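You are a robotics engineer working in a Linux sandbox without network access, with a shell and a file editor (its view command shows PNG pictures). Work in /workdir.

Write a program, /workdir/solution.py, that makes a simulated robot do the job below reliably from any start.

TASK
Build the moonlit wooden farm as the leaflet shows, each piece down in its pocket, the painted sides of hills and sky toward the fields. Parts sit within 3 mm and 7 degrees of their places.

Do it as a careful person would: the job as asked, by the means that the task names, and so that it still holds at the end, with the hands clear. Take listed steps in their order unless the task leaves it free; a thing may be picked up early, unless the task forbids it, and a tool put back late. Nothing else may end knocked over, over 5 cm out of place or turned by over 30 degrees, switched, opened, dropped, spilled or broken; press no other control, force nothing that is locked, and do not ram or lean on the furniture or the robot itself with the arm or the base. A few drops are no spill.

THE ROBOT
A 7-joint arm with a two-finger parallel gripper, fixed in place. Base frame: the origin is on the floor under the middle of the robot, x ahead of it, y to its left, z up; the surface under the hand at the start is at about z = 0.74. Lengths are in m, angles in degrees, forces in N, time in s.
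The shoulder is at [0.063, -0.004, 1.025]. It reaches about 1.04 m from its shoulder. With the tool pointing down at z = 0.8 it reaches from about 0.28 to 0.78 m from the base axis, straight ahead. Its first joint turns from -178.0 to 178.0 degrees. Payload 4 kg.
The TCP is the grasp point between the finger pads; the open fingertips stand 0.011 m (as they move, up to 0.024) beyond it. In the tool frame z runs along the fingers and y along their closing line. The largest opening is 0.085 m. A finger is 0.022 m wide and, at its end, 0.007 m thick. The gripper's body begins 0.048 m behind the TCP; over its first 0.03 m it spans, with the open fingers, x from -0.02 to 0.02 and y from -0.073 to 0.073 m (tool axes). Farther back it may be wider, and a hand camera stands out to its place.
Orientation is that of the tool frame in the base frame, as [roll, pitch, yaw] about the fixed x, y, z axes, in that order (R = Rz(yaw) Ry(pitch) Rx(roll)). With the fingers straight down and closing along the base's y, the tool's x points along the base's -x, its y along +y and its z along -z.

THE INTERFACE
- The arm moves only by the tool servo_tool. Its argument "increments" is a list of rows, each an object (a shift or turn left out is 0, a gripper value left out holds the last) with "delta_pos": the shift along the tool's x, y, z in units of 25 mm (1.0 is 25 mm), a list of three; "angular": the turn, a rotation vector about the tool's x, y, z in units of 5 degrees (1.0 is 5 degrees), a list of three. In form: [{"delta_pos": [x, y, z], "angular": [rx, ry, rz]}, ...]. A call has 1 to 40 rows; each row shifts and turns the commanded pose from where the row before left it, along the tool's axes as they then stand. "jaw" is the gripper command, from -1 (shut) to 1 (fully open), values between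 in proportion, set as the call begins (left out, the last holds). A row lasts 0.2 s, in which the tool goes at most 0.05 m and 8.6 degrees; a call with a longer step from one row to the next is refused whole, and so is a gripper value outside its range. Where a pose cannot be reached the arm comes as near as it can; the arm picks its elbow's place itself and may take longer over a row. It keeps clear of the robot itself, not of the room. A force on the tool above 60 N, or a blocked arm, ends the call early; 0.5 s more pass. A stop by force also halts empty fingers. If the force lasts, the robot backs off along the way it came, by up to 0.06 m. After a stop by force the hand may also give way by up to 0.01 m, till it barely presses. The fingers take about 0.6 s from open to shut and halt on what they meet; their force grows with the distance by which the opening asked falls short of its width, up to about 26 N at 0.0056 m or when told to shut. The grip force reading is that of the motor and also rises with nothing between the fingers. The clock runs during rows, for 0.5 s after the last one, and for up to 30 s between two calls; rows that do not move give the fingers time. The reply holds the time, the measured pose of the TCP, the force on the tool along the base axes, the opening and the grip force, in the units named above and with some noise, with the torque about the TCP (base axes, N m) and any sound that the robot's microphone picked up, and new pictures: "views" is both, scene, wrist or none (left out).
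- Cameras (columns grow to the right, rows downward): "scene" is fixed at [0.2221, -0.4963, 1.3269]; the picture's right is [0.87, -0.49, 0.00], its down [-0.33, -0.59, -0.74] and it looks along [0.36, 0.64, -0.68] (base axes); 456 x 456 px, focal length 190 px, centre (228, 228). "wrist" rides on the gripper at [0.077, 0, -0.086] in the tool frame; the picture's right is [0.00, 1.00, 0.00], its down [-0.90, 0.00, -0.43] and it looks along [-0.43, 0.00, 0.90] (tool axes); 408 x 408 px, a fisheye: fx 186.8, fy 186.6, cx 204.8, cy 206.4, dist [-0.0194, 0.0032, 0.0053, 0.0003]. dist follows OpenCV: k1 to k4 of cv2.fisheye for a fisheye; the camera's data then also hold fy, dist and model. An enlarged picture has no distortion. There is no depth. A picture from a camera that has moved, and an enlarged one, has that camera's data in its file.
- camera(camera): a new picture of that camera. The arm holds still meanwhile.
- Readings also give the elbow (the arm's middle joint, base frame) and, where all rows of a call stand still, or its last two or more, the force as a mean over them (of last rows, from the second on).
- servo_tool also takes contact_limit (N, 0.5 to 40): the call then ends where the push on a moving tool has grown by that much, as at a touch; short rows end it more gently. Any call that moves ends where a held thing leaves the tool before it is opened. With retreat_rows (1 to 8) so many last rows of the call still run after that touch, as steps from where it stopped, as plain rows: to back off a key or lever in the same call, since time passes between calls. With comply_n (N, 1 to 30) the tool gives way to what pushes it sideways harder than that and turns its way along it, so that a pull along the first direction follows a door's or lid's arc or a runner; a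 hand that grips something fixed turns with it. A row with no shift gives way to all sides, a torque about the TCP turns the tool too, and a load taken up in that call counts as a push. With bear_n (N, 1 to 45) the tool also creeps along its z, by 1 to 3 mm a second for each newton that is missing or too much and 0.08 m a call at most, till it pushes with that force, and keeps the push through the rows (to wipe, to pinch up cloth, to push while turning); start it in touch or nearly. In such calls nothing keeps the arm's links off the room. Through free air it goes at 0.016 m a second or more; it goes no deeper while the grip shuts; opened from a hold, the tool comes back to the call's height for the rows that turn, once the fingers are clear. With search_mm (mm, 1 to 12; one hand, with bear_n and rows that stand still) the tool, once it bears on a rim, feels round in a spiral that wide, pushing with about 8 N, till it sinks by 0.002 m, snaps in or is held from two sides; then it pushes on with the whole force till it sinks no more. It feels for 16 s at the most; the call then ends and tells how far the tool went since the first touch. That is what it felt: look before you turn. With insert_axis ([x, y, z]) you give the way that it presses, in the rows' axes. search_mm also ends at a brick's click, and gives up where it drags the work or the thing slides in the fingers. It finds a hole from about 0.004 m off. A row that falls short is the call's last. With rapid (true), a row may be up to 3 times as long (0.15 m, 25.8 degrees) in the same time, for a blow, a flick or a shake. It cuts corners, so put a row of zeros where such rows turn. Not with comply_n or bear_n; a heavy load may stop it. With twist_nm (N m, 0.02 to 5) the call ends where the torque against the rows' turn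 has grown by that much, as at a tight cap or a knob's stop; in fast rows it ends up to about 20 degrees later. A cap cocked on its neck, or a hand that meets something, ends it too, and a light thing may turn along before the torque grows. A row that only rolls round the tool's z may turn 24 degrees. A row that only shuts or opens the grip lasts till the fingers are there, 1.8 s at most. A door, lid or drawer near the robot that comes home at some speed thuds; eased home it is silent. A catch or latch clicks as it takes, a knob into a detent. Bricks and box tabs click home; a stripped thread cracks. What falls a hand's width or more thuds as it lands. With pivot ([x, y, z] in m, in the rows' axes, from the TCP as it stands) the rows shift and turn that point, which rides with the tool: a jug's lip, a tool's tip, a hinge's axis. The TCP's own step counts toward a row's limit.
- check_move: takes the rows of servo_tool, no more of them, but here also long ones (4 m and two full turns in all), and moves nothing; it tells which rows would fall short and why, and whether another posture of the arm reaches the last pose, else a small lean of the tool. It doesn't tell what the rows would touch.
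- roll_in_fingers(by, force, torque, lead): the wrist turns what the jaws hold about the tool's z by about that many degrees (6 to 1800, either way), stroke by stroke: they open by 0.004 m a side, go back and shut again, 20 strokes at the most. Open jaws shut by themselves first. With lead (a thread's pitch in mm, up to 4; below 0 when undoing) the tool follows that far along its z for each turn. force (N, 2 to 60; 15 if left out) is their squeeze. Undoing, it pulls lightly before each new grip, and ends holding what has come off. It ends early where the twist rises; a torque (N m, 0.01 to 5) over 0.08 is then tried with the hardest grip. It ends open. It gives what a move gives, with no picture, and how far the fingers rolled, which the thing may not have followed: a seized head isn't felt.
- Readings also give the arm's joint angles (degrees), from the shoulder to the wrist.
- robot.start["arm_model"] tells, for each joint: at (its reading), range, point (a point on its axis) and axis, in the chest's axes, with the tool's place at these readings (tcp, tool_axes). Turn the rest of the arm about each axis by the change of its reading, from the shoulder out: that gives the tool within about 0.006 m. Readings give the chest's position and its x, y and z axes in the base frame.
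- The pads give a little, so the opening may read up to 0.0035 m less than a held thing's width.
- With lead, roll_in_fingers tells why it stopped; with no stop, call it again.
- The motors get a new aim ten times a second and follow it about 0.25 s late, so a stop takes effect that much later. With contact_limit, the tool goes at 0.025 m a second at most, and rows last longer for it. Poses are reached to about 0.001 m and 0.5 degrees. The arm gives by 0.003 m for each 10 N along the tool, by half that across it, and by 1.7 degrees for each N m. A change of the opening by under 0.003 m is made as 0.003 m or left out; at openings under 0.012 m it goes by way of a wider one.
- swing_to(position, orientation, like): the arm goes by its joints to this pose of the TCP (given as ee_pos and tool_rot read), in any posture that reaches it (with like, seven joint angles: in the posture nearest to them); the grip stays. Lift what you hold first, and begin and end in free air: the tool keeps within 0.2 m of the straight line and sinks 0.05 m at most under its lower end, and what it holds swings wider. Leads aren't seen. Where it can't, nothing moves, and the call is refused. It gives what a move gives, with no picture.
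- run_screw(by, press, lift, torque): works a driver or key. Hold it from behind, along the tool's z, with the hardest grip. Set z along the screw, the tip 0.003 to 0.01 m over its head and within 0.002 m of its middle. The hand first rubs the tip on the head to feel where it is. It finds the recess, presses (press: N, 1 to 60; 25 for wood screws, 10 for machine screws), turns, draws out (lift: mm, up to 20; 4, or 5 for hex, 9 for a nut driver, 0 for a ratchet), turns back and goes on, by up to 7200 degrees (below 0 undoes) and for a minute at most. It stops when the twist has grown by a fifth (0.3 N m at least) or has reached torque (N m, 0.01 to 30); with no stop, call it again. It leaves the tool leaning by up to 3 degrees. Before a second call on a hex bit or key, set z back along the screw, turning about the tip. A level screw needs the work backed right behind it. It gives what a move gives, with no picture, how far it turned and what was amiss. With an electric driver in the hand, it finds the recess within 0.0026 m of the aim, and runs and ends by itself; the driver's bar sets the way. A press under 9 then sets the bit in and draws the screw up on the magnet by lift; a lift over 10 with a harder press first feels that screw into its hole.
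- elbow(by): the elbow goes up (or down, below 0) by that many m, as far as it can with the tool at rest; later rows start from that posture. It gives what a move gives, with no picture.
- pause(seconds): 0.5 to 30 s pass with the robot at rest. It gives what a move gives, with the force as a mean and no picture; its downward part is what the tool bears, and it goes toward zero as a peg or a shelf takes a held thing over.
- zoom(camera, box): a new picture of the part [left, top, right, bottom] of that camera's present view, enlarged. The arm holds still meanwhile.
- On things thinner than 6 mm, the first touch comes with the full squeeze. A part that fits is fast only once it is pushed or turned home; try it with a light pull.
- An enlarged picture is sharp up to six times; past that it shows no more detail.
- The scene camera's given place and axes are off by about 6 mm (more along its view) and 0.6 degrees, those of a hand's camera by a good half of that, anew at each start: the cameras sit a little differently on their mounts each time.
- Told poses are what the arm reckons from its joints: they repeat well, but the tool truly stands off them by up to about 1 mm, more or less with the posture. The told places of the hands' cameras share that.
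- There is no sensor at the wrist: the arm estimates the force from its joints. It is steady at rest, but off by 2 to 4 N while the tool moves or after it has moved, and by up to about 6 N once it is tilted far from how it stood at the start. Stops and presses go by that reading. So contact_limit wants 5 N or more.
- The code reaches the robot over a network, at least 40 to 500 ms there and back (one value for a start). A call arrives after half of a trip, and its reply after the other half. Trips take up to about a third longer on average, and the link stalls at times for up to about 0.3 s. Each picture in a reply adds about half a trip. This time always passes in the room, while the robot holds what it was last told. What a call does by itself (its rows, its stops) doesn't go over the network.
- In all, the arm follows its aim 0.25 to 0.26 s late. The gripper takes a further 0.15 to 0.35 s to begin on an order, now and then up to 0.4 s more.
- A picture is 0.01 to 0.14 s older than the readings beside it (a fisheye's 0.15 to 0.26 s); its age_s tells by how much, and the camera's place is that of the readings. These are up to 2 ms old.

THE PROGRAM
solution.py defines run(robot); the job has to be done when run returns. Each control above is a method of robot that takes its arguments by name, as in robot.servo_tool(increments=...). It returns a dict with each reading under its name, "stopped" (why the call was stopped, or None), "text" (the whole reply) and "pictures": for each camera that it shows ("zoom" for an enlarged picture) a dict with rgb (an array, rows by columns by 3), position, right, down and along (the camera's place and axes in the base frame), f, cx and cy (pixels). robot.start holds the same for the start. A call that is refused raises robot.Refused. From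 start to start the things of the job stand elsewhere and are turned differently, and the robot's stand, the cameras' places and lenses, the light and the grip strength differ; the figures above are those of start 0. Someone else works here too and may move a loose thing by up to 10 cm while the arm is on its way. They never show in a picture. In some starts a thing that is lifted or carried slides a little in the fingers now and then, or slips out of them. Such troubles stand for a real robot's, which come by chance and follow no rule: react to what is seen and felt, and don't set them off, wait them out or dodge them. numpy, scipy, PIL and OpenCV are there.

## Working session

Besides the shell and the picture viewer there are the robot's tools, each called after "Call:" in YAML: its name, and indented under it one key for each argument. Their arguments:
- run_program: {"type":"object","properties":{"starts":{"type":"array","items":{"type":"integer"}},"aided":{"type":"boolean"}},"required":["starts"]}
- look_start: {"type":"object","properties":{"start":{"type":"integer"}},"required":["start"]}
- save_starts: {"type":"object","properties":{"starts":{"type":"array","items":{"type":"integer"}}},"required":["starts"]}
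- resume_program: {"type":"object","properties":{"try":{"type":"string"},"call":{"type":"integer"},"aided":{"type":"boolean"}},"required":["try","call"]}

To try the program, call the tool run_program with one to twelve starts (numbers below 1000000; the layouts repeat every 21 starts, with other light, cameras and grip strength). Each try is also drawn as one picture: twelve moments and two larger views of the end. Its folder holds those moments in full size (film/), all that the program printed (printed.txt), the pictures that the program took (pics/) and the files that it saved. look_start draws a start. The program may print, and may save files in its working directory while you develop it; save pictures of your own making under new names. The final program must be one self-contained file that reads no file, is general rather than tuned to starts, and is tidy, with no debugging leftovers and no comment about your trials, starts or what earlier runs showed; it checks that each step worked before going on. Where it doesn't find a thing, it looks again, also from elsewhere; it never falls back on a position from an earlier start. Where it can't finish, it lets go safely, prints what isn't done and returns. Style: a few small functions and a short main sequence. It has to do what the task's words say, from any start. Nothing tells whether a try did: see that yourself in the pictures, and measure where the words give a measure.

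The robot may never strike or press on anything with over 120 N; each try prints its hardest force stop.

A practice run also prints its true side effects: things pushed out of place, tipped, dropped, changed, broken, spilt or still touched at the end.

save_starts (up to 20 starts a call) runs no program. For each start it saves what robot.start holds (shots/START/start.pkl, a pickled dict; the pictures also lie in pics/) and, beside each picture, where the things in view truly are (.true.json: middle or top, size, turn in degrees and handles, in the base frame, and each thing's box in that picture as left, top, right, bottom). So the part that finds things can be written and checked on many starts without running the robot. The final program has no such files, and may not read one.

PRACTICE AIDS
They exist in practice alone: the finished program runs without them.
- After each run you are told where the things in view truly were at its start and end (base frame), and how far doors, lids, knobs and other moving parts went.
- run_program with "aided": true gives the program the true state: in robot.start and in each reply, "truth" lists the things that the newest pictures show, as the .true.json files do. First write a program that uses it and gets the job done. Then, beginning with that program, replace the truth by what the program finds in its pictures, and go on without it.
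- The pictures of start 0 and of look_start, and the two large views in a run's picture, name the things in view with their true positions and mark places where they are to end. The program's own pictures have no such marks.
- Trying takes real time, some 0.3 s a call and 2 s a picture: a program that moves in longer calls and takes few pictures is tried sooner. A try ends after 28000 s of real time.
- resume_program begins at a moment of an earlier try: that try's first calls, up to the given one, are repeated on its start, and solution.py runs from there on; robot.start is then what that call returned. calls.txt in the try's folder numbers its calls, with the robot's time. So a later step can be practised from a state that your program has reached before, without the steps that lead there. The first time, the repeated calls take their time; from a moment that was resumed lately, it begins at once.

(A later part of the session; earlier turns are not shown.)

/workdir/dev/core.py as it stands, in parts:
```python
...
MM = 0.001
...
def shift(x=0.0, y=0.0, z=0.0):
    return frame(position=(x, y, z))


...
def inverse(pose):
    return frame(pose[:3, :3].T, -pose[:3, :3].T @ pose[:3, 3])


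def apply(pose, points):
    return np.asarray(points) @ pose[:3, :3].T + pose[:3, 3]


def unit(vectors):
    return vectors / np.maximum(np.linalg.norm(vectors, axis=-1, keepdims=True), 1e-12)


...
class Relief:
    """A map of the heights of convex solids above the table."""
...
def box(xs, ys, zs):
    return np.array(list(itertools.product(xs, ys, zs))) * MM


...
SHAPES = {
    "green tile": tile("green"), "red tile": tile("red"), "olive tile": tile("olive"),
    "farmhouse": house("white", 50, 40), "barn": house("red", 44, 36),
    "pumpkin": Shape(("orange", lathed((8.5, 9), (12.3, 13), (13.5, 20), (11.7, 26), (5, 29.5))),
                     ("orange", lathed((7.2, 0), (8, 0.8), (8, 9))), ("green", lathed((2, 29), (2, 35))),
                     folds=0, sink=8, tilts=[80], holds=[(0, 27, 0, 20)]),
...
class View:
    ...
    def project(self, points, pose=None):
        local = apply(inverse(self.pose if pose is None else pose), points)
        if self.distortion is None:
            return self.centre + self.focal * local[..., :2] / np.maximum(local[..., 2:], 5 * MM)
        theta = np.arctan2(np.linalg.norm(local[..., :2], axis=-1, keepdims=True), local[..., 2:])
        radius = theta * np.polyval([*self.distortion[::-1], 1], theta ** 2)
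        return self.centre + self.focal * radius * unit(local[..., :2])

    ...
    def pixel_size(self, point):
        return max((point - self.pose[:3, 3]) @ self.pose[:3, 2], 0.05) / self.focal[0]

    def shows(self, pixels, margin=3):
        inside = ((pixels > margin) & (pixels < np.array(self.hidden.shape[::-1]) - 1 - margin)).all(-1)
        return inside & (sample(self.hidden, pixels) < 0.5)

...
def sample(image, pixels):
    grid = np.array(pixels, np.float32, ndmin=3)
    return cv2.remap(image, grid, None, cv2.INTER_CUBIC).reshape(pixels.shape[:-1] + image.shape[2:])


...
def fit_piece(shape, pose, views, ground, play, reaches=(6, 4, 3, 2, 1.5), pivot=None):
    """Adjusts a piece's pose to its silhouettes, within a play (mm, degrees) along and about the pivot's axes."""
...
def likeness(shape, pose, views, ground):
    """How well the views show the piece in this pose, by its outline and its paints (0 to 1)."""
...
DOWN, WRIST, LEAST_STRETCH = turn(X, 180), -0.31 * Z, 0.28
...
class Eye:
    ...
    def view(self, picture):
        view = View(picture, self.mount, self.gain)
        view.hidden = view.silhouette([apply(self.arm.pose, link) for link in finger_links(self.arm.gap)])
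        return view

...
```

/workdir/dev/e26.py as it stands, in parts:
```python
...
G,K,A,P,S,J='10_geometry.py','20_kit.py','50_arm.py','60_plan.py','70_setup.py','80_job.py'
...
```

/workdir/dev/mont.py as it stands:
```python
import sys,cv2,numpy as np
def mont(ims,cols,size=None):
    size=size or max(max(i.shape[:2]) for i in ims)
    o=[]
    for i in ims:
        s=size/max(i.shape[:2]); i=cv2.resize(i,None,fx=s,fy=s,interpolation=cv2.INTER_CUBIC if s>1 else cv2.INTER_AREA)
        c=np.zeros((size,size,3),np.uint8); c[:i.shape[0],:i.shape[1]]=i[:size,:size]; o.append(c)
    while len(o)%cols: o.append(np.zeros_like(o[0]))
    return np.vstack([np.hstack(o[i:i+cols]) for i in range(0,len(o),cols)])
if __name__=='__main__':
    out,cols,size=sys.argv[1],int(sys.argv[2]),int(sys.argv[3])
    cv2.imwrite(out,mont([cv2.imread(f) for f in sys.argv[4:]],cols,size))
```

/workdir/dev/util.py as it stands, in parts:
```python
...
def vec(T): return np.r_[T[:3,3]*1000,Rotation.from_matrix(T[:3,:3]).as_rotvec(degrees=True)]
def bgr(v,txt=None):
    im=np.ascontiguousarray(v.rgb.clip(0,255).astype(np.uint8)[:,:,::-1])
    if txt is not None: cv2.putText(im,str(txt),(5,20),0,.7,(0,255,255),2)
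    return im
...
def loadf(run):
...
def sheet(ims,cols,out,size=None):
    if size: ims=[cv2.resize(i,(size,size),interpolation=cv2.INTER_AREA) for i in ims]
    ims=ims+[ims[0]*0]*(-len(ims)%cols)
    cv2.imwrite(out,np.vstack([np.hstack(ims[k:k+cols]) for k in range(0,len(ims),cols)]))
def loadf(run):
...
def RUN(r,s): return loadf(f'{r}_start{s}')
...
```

View /tmp/a.png

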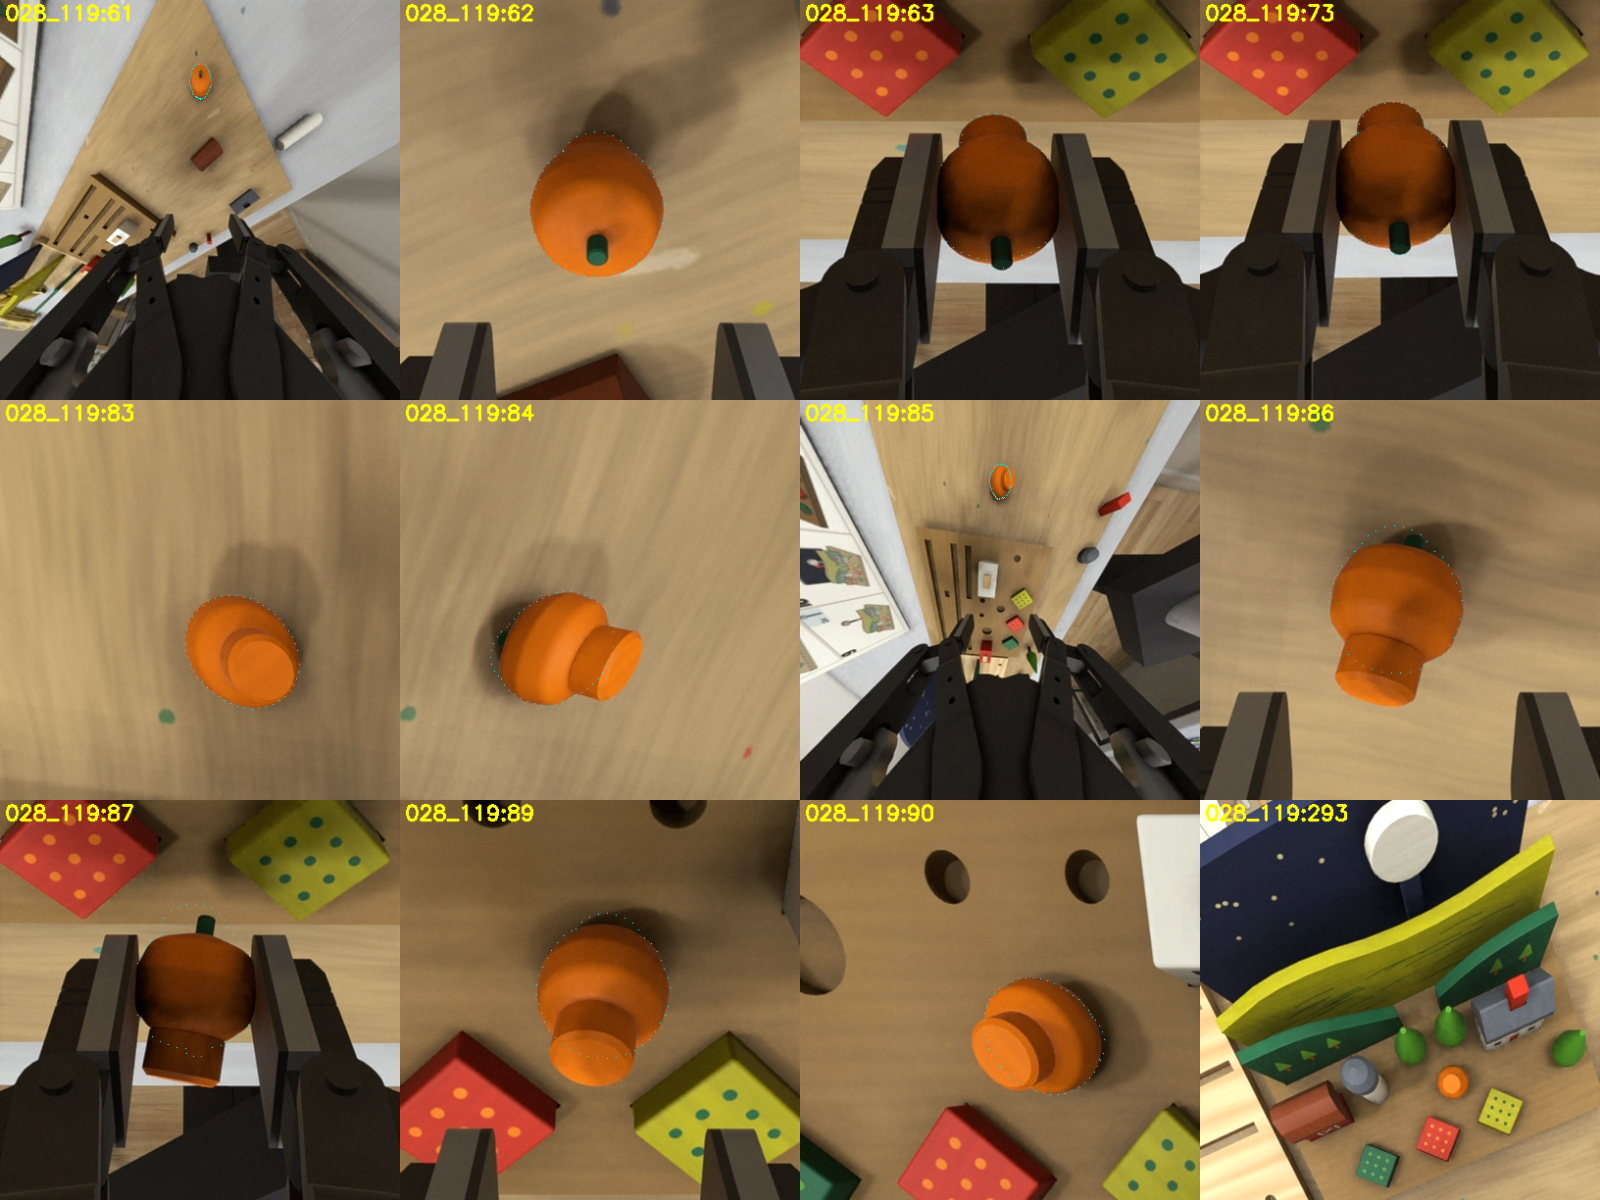

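```bash
cd /workdir
cat src/45_pieces.py; cd dev; cat > t54.py <<'EOF'
"""t54.py RUN -> /tmp/a.png: last picture of each try"""
from util import *
ims=[]
for f in sorted(glob.glob(f'/workdir/runs/{sys.argv[1]}_*/log.pkl')):
    r=f.split('/')[-2];V,d=loadf(r);ims.append(bgr(V[len(V)-1],r))
sheet(ims,4,sys.argv[2],400)
EOF
OMP_NUM_THREADS=1 python3 t54.py 028 /tmp/a.png; OMP_NUM_THREADS=1 python3 t54.py 027 /tmp/b.png
```

```text
# ---------------------------------------------------------------- pieces in pictures

Patch = namedtuple("Patch", "centre area gains corner")


def outline(shape, pose, view):
    """For each painted solid: its paint, its points on the piece's silhouette, their pixels and normals."""
    polygons = []
    for _, corners in shape.solids:
        pixels = view.project(apply(pose, corners))
        order = cv2.convexHull(pixels.astype(np.float32), returnPoints=False).ravel()
        sides = np.roll(pixels[order], -1, 0) - pixels[order]
        normals = unit(sides[:, ::-1] * (1, -1))
        polygons.append((corners[np.r_[order, order[0]]], np.linalg.norm(sides, axis=1), normals,
                         (normals * pixels[order]).sum(1)))
    spacing = max(2, max(2 * MM, shape.radius / 25) / view.pixel_size(apply(pose, shape.middle)))
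    for (paint, _), (corners, lengths, normals, _) in zip(shape.solids, polygons):
        ends = np.r_[0, np.cumsum(lengths)]
        along = np.linspace(0, ends[-1], min(300, int(ends[-1] / spacing) + 3))[1:-1]
        points = np.transpose([np.interp(along, ends, column) for column in corners.T])
        pixels, outward = view.project(apply(pose, points)), normals[np.searchsorted(ends, along) - 1]
        free = np.all([((pixels + outward) @ sides.T > limits).any(1) for _, _, sides, limits in polygons], 0)
        free &= view.shows(pixels) & view.shows(pixels + 3 * outward)
        if paint != "wood" and free.any():
            yield paint, points[free], pixels[free], outward[free]


def find_edges(shape, pose, view, ground, reach):
    """The silhouette's points in sight, their normals, and how many pixels out the edge truly is (or NaN)."""
    span = max(3, reach * MM / view.pixel_size(apply(pose, shape.middle)))
    steps = np.arange(-span - 3, span + 3, 0.25)
    found = [(np.zeros((0, 3)), np.zeros((0, 2)), np.zeros(0))]
    for paint, points, pixels, normals in outline(shape, pose, view):
        lines = pixels[:, None] + steps[:, None] * normals[:, None]
        match, colour = cv2.blur(sample(view.paints[paint], lines), (7, 1)), sample(view.rgb, lines)
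        drop = (match[:, :-24] - match[:, 24:]).clip(0)
        strength = drop * np.linalg.norm(colour[:, 15:-9] - colour[:, 9:-15], axis=-1)
        rows, top = np.arange(len(lines)), (strength / (1 + (steps[12:-12] / span) ** 2)).argmax(1)
        peak = (strength - 0.6 * strength[rows, top, None]).clip(1e-9) * (np.abs(steps[12:-12] - steps[top + 12, None]) < 2)
        offsets = np.where((drop[rows, top] > 0.2) & (strength[rows, top] > 2), peak @ steps[12:-12] / peak.sum(1), np.nan)
        inside, spots = pixels - 2 * normals, apply(pose, points)
        covered = (sample(view.painted, inside) > 0.7) & (match.max(1) < 0.5)
        in_sight = ~covered & (spots[:, 2] > ground.at(spots) - 3 * MM)
        found.append((points[in_sight], normals[in_sight], offsets[in_sight]))
    return [np.concatenate(column) for column in zip(*found)]


def fit_piece(shape, pose, views, ground, play, reaches=(6, 4, 3, 2, 1.5), pivot=None):
    """Adjusts a piece's pose to its silhouettes, within a play (mm, degrees) along and about the pivot's axes."""
    pivot, step = shift(*apply(pose, shape.middle)) if pivot is None else pivot, np.zeros(7)

    def moved(step):
        return pivot @ nudge(step) @ inverse(pivot) @ pose

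    for reach in reaches:
        equations = [np.zeros((0, 9))]
        for view in views:
            points, normals, offsets = find_edges(shape, moved(step), view, ground, reach)
            size = view.pixel_size(pivot[:3, 3]) / MM
            pixels = view.project(np.array([apply(moved(step + 0.1 * change), points) for change in np.eye(7)]))
            slopes = np.c_[((pixels[:6] - pixels[6]) * normals).sum(-1).T * size / 0.1, np.ones(len(points))]
            noise = np.full(len(points), np.hypot(0.15, 0.4 * size))
            equations.append(np.c_[slopes, offsets * size + slopes[:, :6] @ step[:6], noise][~np.isnan(offsets)])
        slopes, wanted, noise = np.split(np.vstack(equations), (7, 8), axis=1)
        for _ in range(4):
            misfit = (slopes @ step[:, None] - wanted) / np.maximum(0.25 * reach, 2 * noise)
            weighted = slopes / (1 + misfit ** 2) / (4 * noise ** 2)
            step = np.linalg.solve(weighted.T @ slopes + np.diag(1 / np.r_[play, 0.3] ** 2), weighted.T @ wanted).ravel()
    return moved(step)


def likeness(shape, pose, views, ground):
    """How well the views show the piece in this pose, by its outline and its paints (0 to 1)."""
    edges, paints = [np.zeros(3)], [np.zeros(10)]
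    for view in views:
        offsets = find_edges(shape, pose, view, ground, 2)[2]
        edges.append(np.nan_to_num(np.exp(-(offsets / np.hypot(1.2, MM / view.pixel_size(pose[:3, 3]))) ** 2)))
        match = np.full(view.hidden.shape, np.nan, np.float32)
        solids = [(paint, ground.cut(apply(pose, corners))) for paint, corners in shape.solids]
        for paint, corners in sorted(solids, key=lambda solid: -np.linalg.norm(solid[1].mean(0) - view.pose[:3, 3])):
            np.copyto(match, view.paints[paint], where=view.silhouette([corners]) > view.hidden)
        paints.append(match[(match > 0.4) | (match >= 0) & (view.painted < 0.7)] > 0.4)
    return np.concatenate(edges).mean() * np.concatenate(paints).mean()


def fit_cases(shape, pose, views, ground, cases, pivot=None):
    """The score and the pose that each case leads to: a play, the reaches, and how unlikely the case is."""
    poses = [fit_piece(shape, pose, views, ground, play, reaches, pivot) for play, reaches, _ in cases]
    return [(likeness(shape, pose, views, ground) - doubt, pose) for pose, (_, _, doubt) in zip(poses, cases)]


def likeliest(finds):
    return max(finds, key=lambda find: find[0])


def showing(views, shape, pose):
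    return [view for view in views if view.shows(view.project(apply(pose, shape.points))).mean() > 0.25]


def stars(pose, views):
    """The area (mm2) of the bright specks that the views show on the front of a sky in this pose."""
    face = apply(pose, np.stack(np.meshgrid(-4.5, range(-105, 105), range(50, 122)), -1)[:, 0] * MM)
    area = 0
    for view in views:
        if apply(inverse(pose), view.pose[:3, 3])[0] < -0.02:
            pixels = view.project(face)
            specks = cv2.morphologyEx(sample(view.rgb, pixels)[..., 0], cv2.MORPH_TOPHAT, np.ones((15, 15))) > 30
            area += np.sum(specks & (cv2.blur(sample(view.paints["navy"], pixels), (21, 21)) > 0.7))
    return area


def trimmings(shape, pose, view):
    """How well the view shows the parts of a piece that have another paint than its body."""
    return sum(cv2.mean(view.paints[paint], np.uint8(view.silhouette([apply(pose, corners)])))[0]
               for paint, corners in shape.solids if paint not in (shape.paint, "wood"))


def patches(shape, view, taken):
    """For each patch of the piece's paint outside the taken area: its centre, and what covering each pixel near it gains."""
    match = np.where((view.hidden > 0) | (taken > 0), 0.4, view.paints[shape.paint])
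    _, labels, boxes, centres = cv2.connectedComponentsWithStats(
        cv2.morphologyEx(np.uint8(match > 0.55), cv2.MORPH_OPEN, np.ones((4, 4))))
    for label, ((left, top, width, height, area), centre) in enumerate(zip(boxes, centres)):
        size = view.pixel_size(view.on_level(centre, TABLE_Z))
        if label and 0.25 * np.prod(np.sort(shape.size)[:2]) < area * size ** 2 < 40 * shape.radius ** 2:
            border = int(2 * shape.radius / size)
            gains = np.pad(np.where((labels == 0) | (labels == label), match - 0.5, -0.1), border, constant_values=-0.1)
            gains = np.float32(gains[top:top + height + 2 * border, left:left + width + 2 * border])
            yield Patch(centre, area, gains, (left - border, top - border))


def cover(shape, view, patch, floor, attitude):
    """A rough score for a piece in this attitude on a floor, and its pose where it covers the patch best."""
    middle = np.vstack(shape.body).mean(0)
    level = floor - apply(attitude, shape.points - middle)[:, 2].min()
    pose = shift(*view.on_level(patch.centre, level)) @ attitude @ shift(*-middle)
    polygons = [view.project(apply(pose, corners)) for corners in shape.body]
    corner, extent = np.vstack(polygons).min(0), np.ptp(np.vstack(polygons), axis=0).astype(int) + 1
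    mask = filled(np.minimum(extent[::-1], patch.gains.shape), [pixels - corner for pixels in polygons])
    _, gain, _, at = cv2.minMaxLoc(cv2.matchTemplate(patch.gains, mask, cv2.TM_CCORR))
    pose = shift(*view.on_level(patch.centre - corner + at + patch.corner, level)) @ attitude @ shift(*-middle)
    return gain / max(patch.area, mask.sum()) + 0.1 * trimmings(shape, pose, view), pose


def guesses(shape, view, taken, ground, attitudes):
    """A rough score and pose for each patch of the piece's paint; more of that paint around it counts against it."""
    for patch in patches(shape, view, taken):
        floor = ground.at(view.on_level(patch.centre, TABLE_Z + BOARD_TOP))
        score, pose = likeliest(cover(shape, view, patch, floor, attitude) for attitude in attitudes)
        body = np.uint8(view.silhouette([apply(pose, corners) for corners in shape.body]))
        around = cv2.dilate(body, disc(8)) - cv2.dilate(body, disc(3))
        yield score - 0.4 * cv2.mean(view.paints[shape.paint], around)[0], pose


def fit_resting(shape, pose, views, ground, lean):
    """The likeness and pose of a piece that rests on something, leaning by up to about so many degrees."""
    views = showing(views, shape, pose)
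    pose = fit_piece(shape, pose, views, ground, (20, 20, 5, lean, lean, 15), (8, 8, 5, 3))
    corners = apply(pose, shape.points)
    levels = np.sort(ground.at(corners))
    gaps = corners[:, 2].min() - levels[np.diff(levels, prepend=0) > 3 * MM]
    if pose[2, 2] > 0.99 and ground.at(pose[:3, 3]) > TABLE_Z + 2 * MAT_TOP:
        gaps = np.r_[gaps, gaps[-1] + (shape.sink if levels[-1] > TABLE_Z + RACK_TOP + 3 * MM else RACK_DEPTH)]
    poses = [fit_piece(shape, shift(z=-gap) @ pose, views, ground, (20, 20, 0.4, lean, lean, 15), (5, 3, 1.5))
             for gap in [*gaps[gaps < 14 * MM]] + [0] * int(gaps[-1] > 5 * MM or lean > 1 and np.abs(gaps).min() > 3 * MM)]
    return likeliest((likeness(shape, pose, views, ground), pose) for pose in poses)


def fit_astride(shape, pose, views, ground):
    """For a piece over the edge of a step: the scores and poses that starting from various leans leads to."""
    if pose is not None and np.ptp(ground.at(apply(pose, shape.points))) > 3 * MM:
        for axis in ring(1, 0, 8):
            score, fitted = fit_resting(shape, about(apply(pose, shape.middle), turn(axis, 15)) @ pose, views, ground, 10)
            yield score - 0.035, fitted


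def find_piece(shape, views, taken, ground, enough=1.0):
    """The likeness and the pose of the best match for a piece; standing counts as likelier than fallen or leaning."""
    best = (0.0, None)
    for fallen, rest in enumerate(shape.rests):
        attitudes = [turn(Z, yaw) @ rest for yaw in range(0, 360 if fallen else 360 // (shape.folds or 360), 15)]
        rough = [guess for view, mask in zip(views, taken) for guess in guesses(shape, view, mask, ground, attitudes)]
        for _, pose in sorted(rough, key=lambda guess: -guess[0])[:4]:
            flips = (0, 180) if fallen or shape.folds == 1 else [0]
            for flip, lean in itertools.product(flips, (0.01, 10)):
                score, fitted = fit_resting(shape, about(apply(pose, shape.middle), turn(Z, flip)) @ pose, views, ground, lean)
                best = likeliest([best, (score - 0.04 * bool(fallen) - 0.005 * lean, fitted)])
            if best[0] > enough:
                return best
    return best
```

View /tmp/a.png

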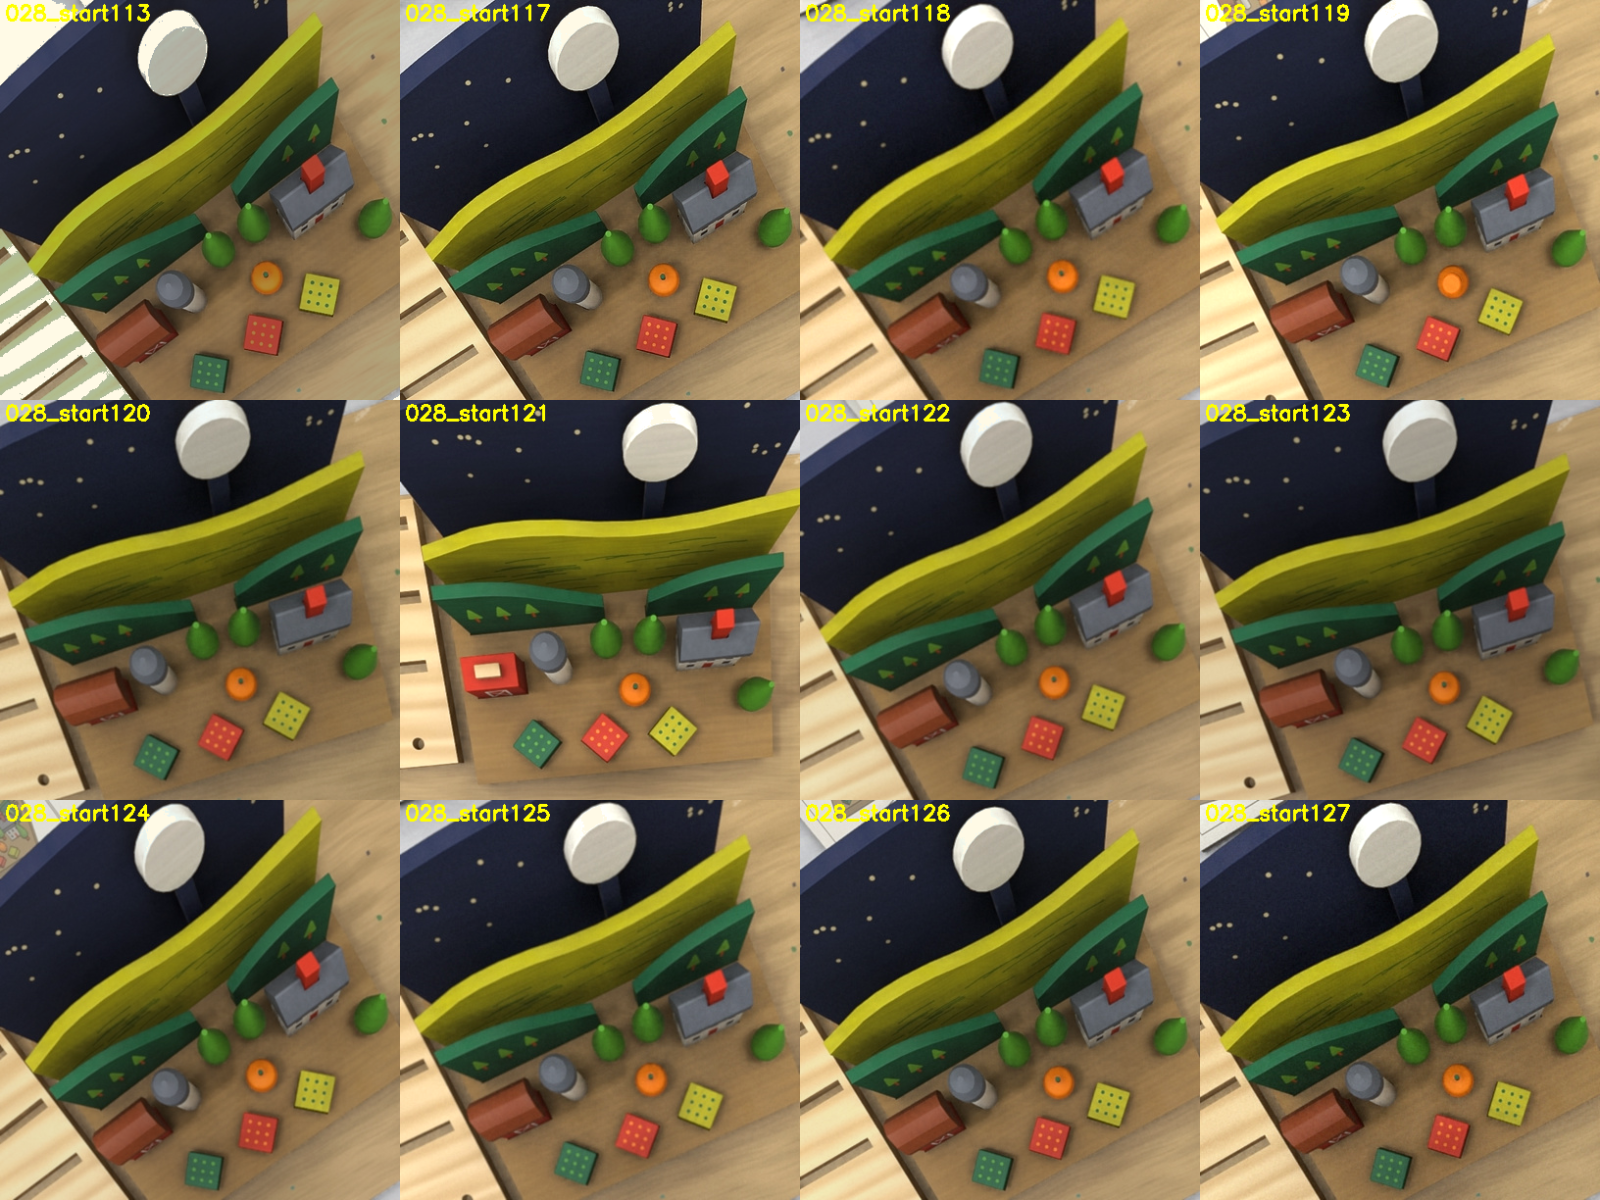

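View /tmp/b.png

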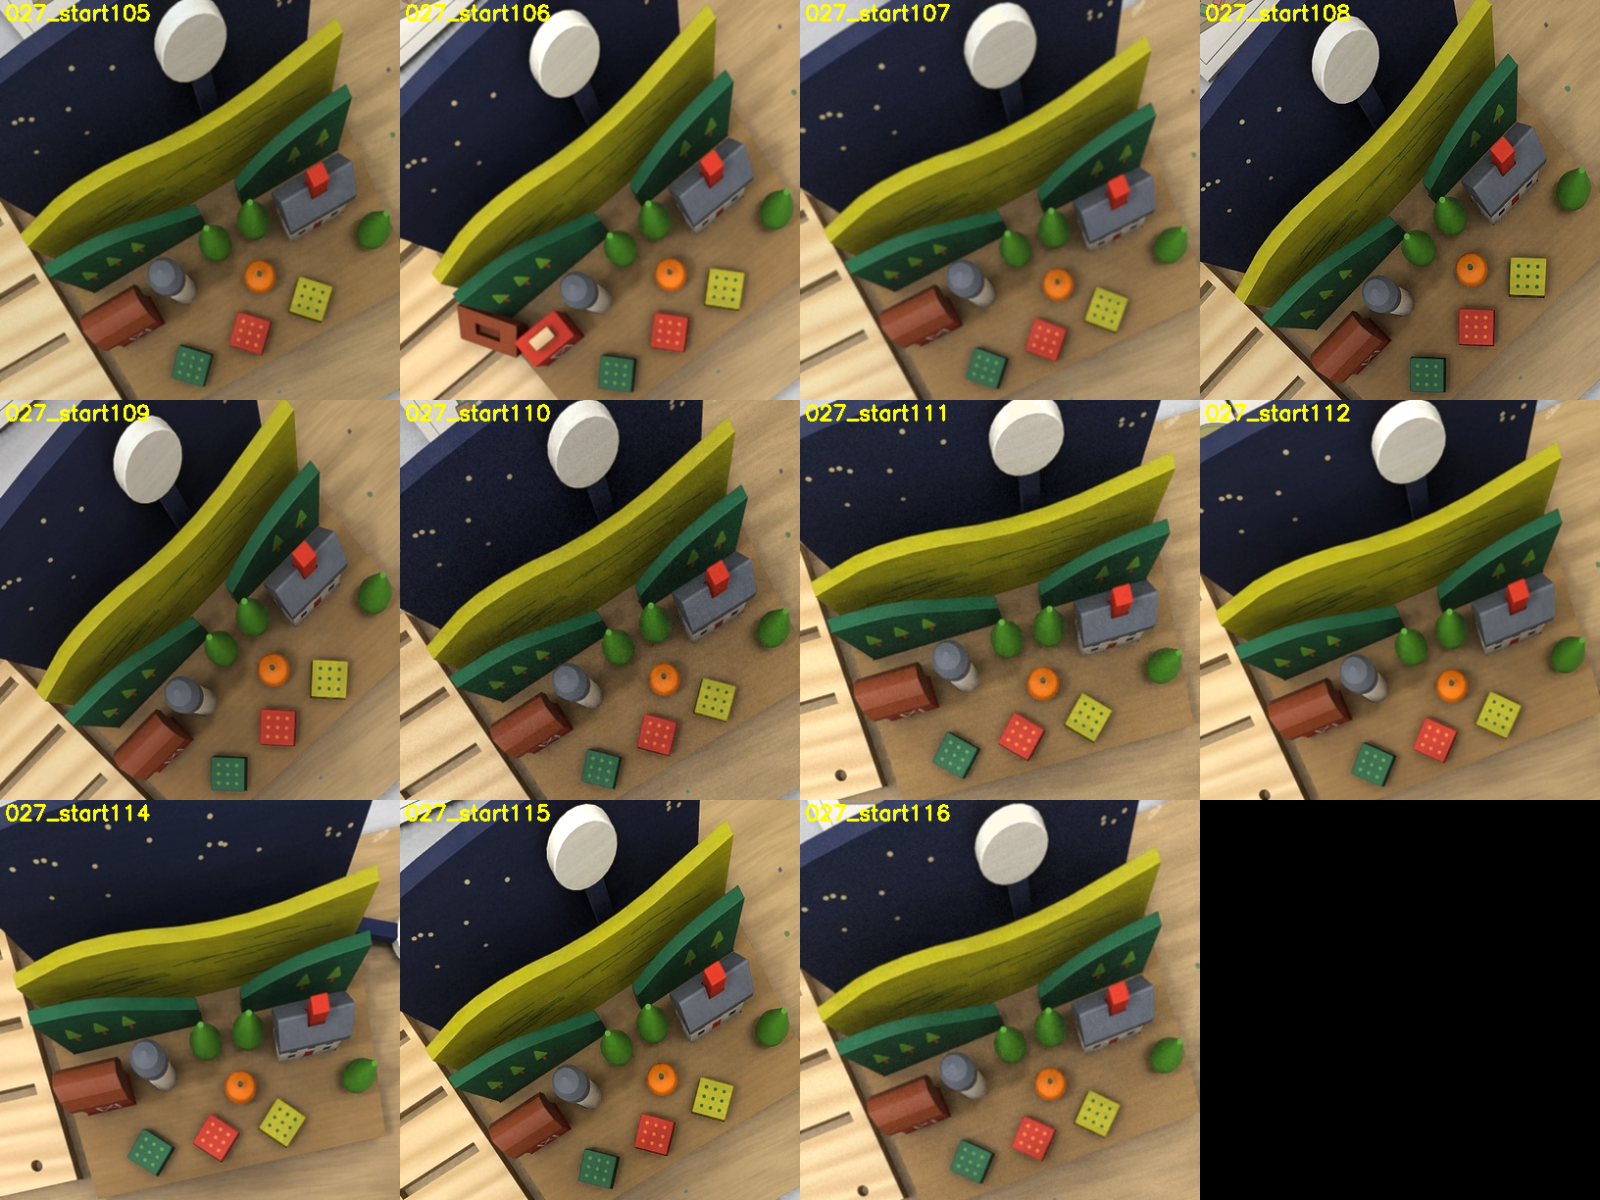

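```bash
cd /workdir; cat src/60_plan.py; cat dev/ed.py; cat dev/mc.py; cat dev/t48.py
```

```text
# ---------------------------------------------------------------- choosing a grasp

Plan = namedtuple("Plan", "cost grasp width target")
PICK_ROOM, RELEASE_ROOM = 8 * MM, 5 * MM


def pinches(shape):
    """The lines along which the fingers can close on a piece: a cost, a tool pose on the line, and the width."""
    sides = (90, 270) if shape.folds else range(0, 360, 15)
    for (yaw, width, y, z), side in itertools.product(shape.holds, sides):
        awkward = 0 if shape.small else 2 * yaw + (y / 10) ** 2
        yield awkward, shift(0, y * MM, z * MM) @ turn(Z, yaw + side) @ DOWN, width * MM
    if shape.small:
        for side in (90, 270):
            yield 80, shift(*shape.middle) @ turn(X, side), shape.size[2]


def grasps(shape, pose, lean):
    """The ways to hold a piece with the hand leaning so far at most, as lists of variants of one direction.

    A variant is a cost, the tool's pose in the piece's frame, and the width.
    """
    asides = (0, 6, -6, 10, -10) + (14, -14) * bool(shape.folds)
    slope = 0.95 if not shape.small else 0.6 if shape.folds else 0.3
    for (awkward, line, width), pitch in itertools.product(pinches(shape), (-5, 5, *range(-180, 180, 10))):
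        tool = line @ turn(Y, pitch)
        if angle(-Z, (pose @ tool)[:3, 2]) < lean and abs((pose @ tool)[2, 1]) < slope:
            variants = [(awkward + 0.3 * (12 - bite) ** 2 + 0.8 * aside ** 2,
                         tool @ shift(aside * MM, 0, bite * MM - fingertips(width)), width)
                        for bite in (12, 8, 4.5, 2.5, 0) for aside in asides]
            yield sorted(variants, key=lambda variant: variant[0])


def plan_move(arm, relief, shape, pose, targets, lean):
    """The easiest way to take a piece and put it at one of the targets, the hand leaning so far at most there; or None."""
    cramped, reachable = {}, {}

    def tightness(tool, gap):
        key = (tool.round(3) + 0).tobytes(), gap
        if key not in cramped:
            points = apply(tool, hand_points(gap))
            cramped[key] = next((cost for around, cost in ((1, np.inf), (2, 50), (4, 20), (7, 7))
                                 if relief.room(points, around) < 1.2 * MM), 0)
        return cramped[key]

    def reaches(tool, gap):
        key = (tool.round(2) + 0).tobytes(), tightness(tool, gap)
        if key not in reachable:
            approach = apply(tool, hand_points(gap)) - np.outer((0, 0.012, 0.024), unit(tool[:3, 3] * (1, 1, 0)))[:, None]
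            lift = max(0.07, 0.015 - relief.room(np.vstack(approach), 4)) if shape.small else 0.04
            reachable[key] = arm.reaches(shift(z=lift) @ tool, tool)
        return reachable[key]

    ways = []
    for variants in grasps(shape, pose, 65):
        pick = pose @ variants[0][1]
        first = arm.twist(pick)
        for target in targets:
            place = target @ variants[0][1]
            if -place[2, 2] > np.cos(np.radians(lean + 1)):
                last = arm.twist(place)
                turning = 0.12 * abs(last - first) + 0.04 * abs(first - arm.state["joint angles"][6]) + (first ** 4 + last ** 4) / 70 ** 4
                leaning = 100 * (1 + pick[2, 2] + abs(pick[2, 1])) + 120 * (1 + place[2, 2]) + 0.7 * angle(-Z, place[:3, 2])
                ways.append((turning + leaning, variants, target))
    best = Plan(np.inf, None, None, None)
    for effort, variants, target in sorted(ways, key=lambda way: way[0]):
        for cost, grasp, width in variants:
            ends = (pose @ grasp, width + PICK_ROOM), (target @ grasp, width + RELEASE_ROOM)
            if effort + cost < best.cost and tightness(*ends[0]) < np.inf:
                cost += effort + sum(tightness(*end) for end in ends)
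                if cost < best.cost and all(reaches(*end) for end in ends):
                    best = Plan(cost, grasp, width, target)
    return best if best.cost < np.inf else None


def _p(f): return '/workdir/src/'+f+('' if f.endswith('.py') else '.py')
def sub(f,a,b,n=1):
    f=_p(f);s=open(f).read(); assert a in s,(f,a); open(f,'w').write(s.replace(a,b) if n==0 else s.replace(a,b,n))
def between(f,a,b,new):
    f=_p(f);s=open(f).read();i=s.index(a);j=s.index(b,i+1) if b else len(s);open(f,'w').write(s[:i]+new+s[j:])
"""Monte Carlo of dropped small pieces: mc.py N layouts..."""
from dry import *
def cases(k,n):
    b,robot=ideal(k);sc=b.scene;P0=[p.pose for p in sc.pieces];home=b.eye.vantage(apply(sc.board,(-.1,0,0)),.35*Z)
    for i in n:
        rng=np.random.default_rng(k*1000+i)
        for p,q in zip(sc.pieces,P0): p.pose=q
        if sc.sky.pose[:3,0]@sc.board[:3,0]<0: sc.sky.pose=sc.sky.pose@turn(Z,180)
        sc.seated={};place=STEPS[rng.integers(14)]
        for pl in STEPS[:STEPS.index(place)]:
            p=[p for p in sc.loose() if p.name==kind(pl)][0];p.pose=sc.seat(pl);sc.seated[pl]=p
        same=[p for p in sc.loose() if p.name==kind(place)];p=same[0];R=sc.relief(p);sh=p.shape
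        for q,pl in zip(same[1:],STEPS[STEPS.index(place)+1:]): q.pose=sc.seat(pl);sc.seated[pl]=q
        while 1:
            at=p.middle+(sc.seat(place)[:3,3]-p.middle)*rng.uniform(0,.8)+rng.normal(0,.05,3)
            T=shift(*at)@turn(Z,rng.uniform(0,360))@sh.rests[rng.integers(len(sh.rests))]@shift(*-sh.middle);pts=apply(T,sh.cloud);h=R.at(pts)
            if np.ptp(h)<1e-4 and h[0]<.77 and apply(inverse(sc.board),pts)[:,0].min()>-.22: break
        p.pose=shift(z=h[0]-pts[:,2].min()-.0007)@T;p.resolve(p.middle-sc.board[:3,3])
        robot.pose=b.arm.aim=home;b.arm.state=robot.reply();robot.bad=[];b.held=None
        yield i,b,robot,place,p
if __name__=='__main__':
  for k in map(int,sys.argv[2:]):
    o=[]
    for i,b,robot,place,p in cases(k,range(int(sys.argv[1]))):
        d=(k,i,place,(apply(inverse(b.scene.board),p.middle)*1000).round().tolist(),round(p.tilt));n=0
        try:
            while place not in b.scene.seated and n<7: n+=1;b.advance(place)
            e='loop'
        except Failed as x: e=str(x)
        o.append(n)
        if place not in b.scene.seated: print('FAIL',d,n,e,flush=True)
        elif any(x[1]=='near' or x[-1]>5 for x in robot.bad): print('bad',d,robot.bad[:2],flush=True)
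    print(k,''.join(map(str,o)),flush=True)
from util import *
names=list(SURVEYS())[int(sys.argv[1])::2]
for name in names[::-1]:
    B,log,idx=SURVEYS()[name];s=int(name.split('start')[1]);t=time.time()
    V=[mkview(log[i],None) for i in idx];g=colour_gain(V,B)
    for v in V: v.balance(g)
    sc=Scene(B,V);sc.search_lost(V);o=[]
    for p in sc.pieces:
        if p.pose is None: o.append(p.name+' NONE');continue
        l=likeness(p.shape,p.pose,showing(V,p.shape,p.pose),sc.ground)
        T=[np.linalg.norm(p.middle-x['centre'])*1000 for x in truth(s) if NAMES.get(x['name'])==p.name]
        bad=T and min(T)>9 and (p.name!='tree' or len(T)>=3)
        if l<.5 or bad: o.append('%s %.2f err %s tilt %d'%(p.name,l,round(min(T)) if T else '?',p.tilt))
    print(s,'%ds'%(time.time()-t),*o,sep=' | ',end=' ;; ' if not o else '\n',flush=True)
```

```bash
cd /workdir; cp -r src src_028; cd dev; cat > t55.py <<'EOF'
from util import *
def contrast(shape,pose,view,z):
    grid=np.stack(np.meshgrid(range(-8,9,4),range(-8,9,4),[z]),-1)[:,:,0]*MM
    px=view.project(apply(pose,grid));c=np.log(sample(view.rgb,px).clip(0)+10)
    cam=apply(inverse(pose),view.pose[:3,3])-grid[2,2]
    return np.linalg.norm(np.median(c[::2,::2],(0,1))-np.median(c[1::2,1::2],(0,1))),np.linalg.norm(np.median(c[::2,1::2],(0,1))-np.median(c[1::2,1::2],(0,1))),unit(cam)[2],view.shows(px).all(),view.pixel_size(pose[:3,3])*1000
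R={}
for f in sorted(glob.glob('/workdir/runs/02[678]_*/log.pkl')):
    r=f.split('/')[-2];V,d=loadf(r)
    for tag,name,pose,idx in d['keep']:
        if 'tile' in name and pose is not None and tag=='find':
            for v in V[idx]:
                a,b,c,ok,ps=contrast(SHAPES[name],pose,v,18.1)
                if ok and c>.35: R.setdefault((name,ps>.6),[]).append((round(a,2),round(b,2),round(c,2),round(ps,2),r,v.index))
for k,l in sorted(R.items()):
    a=np.array([x[:2] for x in l]);print(k,len(l),'dots',np.percentile(a[:,0],(0,2,10,50)),'blank',np.percentile(a[:,1],(50,90,98,100)),[(float(x[0]),float(x[3]),*x[4:]) for x in sorted(l)[:2]])
EOF
OMP_NUM_THREADS=1 python3 t55.py
```

```text
('green tile', np.False_) 119 dots [0.5  0.51 0.54 0.64] blank [0.02 0.05 0.11 0.13] [(0.5, 0.59, '028_start120', 19), (0.5099999904632568, 0.3, '027_start105', 19)]
('green tile', np.True_) 95 dots [0.38 0.45 0.49 0.65] blank [0.04 0.08 0.11 0.13] [(0.3799999952316284, 1.1, '026_start92', 13), (0.44999998807907104, 1.07, '026_start102', 13)]
('olive tile', np.False_) 73 dots [1.01 1.05 1.08 1.19] blank [0.02 0.03 0.07 0.1 ] [(1.0099999904632568, 0.55, '027_start105', 35), (1.0499999523162842, 0.55, '028_start126', 35)]
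('olive tile', np.True_) 98 dots [0.08 0.22 0.47 1.01] blank [0.07 0.15 0.23 0.31] [(0.07999999821186066, 1.1, '028_start121', 13), (0.20000000298023224, 1.09, '028_start120', 13)]
('red tile', np.False_) 85 dots [0.55 0.56 0.58 0.63] blank [0.02 0.06 0.1  0.13] [(0.550000011920929, 0.38, '027_start107', 29), (0.5600000023841858, 0.3, '028_start126', 27)]
('red tile', np.True_) 60 dots [0.51 0.53 0.57 0.72] blank [0.04 0.1  0.12 0.12] [(0.5099999904632568, 1.28, '026_start94', 29), (0.5299999713897705, 1.09, '026_start102', 14)]
```

```bash
cd /workdir/dev; cat > t56.py <<'EOF'
from util import *
G=Relief([box((-2000,2000),(-2000,2000),(700,740))])
R={}
for f in sorted(glob.glob('/workdir/runs/02[2678]_*/log.pkl')):
    r=f.split('/')[-2];V,d=loadf(r);K=d['keep']
    if r=='028_start121': continue
    for n,(tag,name,pose,idx) in enumerate(K):
        if tag=='held' and name in('pumpkin','tree','dome') and K[n-2][0]=='hover':
            seq=[k[0] for k in itertools.takewhile(lambda k:k[0] not in('seat','inspect','find'),K[n:])]
            if 'plank' not in seq: continue
            v=V[idx];tool=v[0].tool;sh=SHAPES[name]
            p=fit_piece(sh,pose,v,G,(.3,.5,.3,4,.3,.2),(3,1.5,1),tool@shift(z=.018))
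            R.setdefault(name,[]).append((vec(inverse(tool)@p@inverse(pose)@tool)[3],(tool[:3,:3].T@(p-pose)[:3,3])[1]*1000,likeness(sh,p,v,G)-likeness(sh,pose,v,G),seq.count('held')-1,int(r[9:])))
for k,l in R.items():
    a=np.array(l);print(k,len(a),'sd',a[:,:3].std(0),'missed',(a[:,3]>0).sum());print(a[(np.abs(a[:,1])>.45)|(a[:,3]>0)].round(2).tolist())
EOF
OMP_NUM_THREADS=1 python3 t56.py
```

```text
pumpkin 47 sd [0.76 0.2  0.02] missed 3
[[-1.36, 0.29, 0.01, 1.0, 77.0], [-3.11, 1.01, 0.05, 0.0, 91.0], [0.11, -0.03, -0.0, 1.0, 117.0], [2.63, -0.55, 0.14, 5.0, 119.0]]
dome 46 sd [0.6  0.1  0.02] missed 0
[]
tree 137 sd [0.41 0.32 0.02] missed 10
[[-0.94, 0.71, 0.07, 1.0, 64.0], [-0.77, 0.63, 0.05, 0.0, 69.0], [0.61, -0.49, 0.04, 0.0, 69.0], [-1.01, 0.77, 0.04, 0.0, 69.0], [-0.62, 0.49, 0.04, 0.0, 77.0], [-0.6, 0.48, 0.03, 0.0, 77.0], [-0.01, 0.02, 0.0, 1.0, 80.0], [1.32, -1.04, 0.12, 0.0, 80.0], [1.02, -0.74, 0.09, 0.0, 102.0], [0.97, -0.78, 0.05, 4.0, 102.0], [0.71, -0.56, 0.05, 0.0, 104.0], [0.6, -0.46, 0.01, 0.0, 91.0], [-0.11, 0.08, -0.02, 1.0, 95.0], [-0.58, 0.46, 0.04, 1.0, 95.0], [-0.76, 0.59, 0.04, 0.0, 97.0], [-0.55, 0.44, -0.01, 1.0, 105.0], [-0.01, -0.01, 0.0, 1.0, 105.0], [-0.99, 0.81, 0.02, 1.0, 111.0], [-0.04, 0.02, 0.0, 3.0, 114.0], [-1.0, 0.79, 0.09, 0.0, 115.0], [1.46, -1.18, 0.13, 0.0, 116.0], [0.09, -0.09, 0.01, 1.0, 116.0], [1.12, -0.89, 0.1, 0.0, 122.0], [0.97, -0.73, 0.05, 0.0, 122.0], [1.27, -1.02, 0.12, 0.0, 123.0], [0.75, -0.61, 0.04, 0.0, 123.0]]
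```

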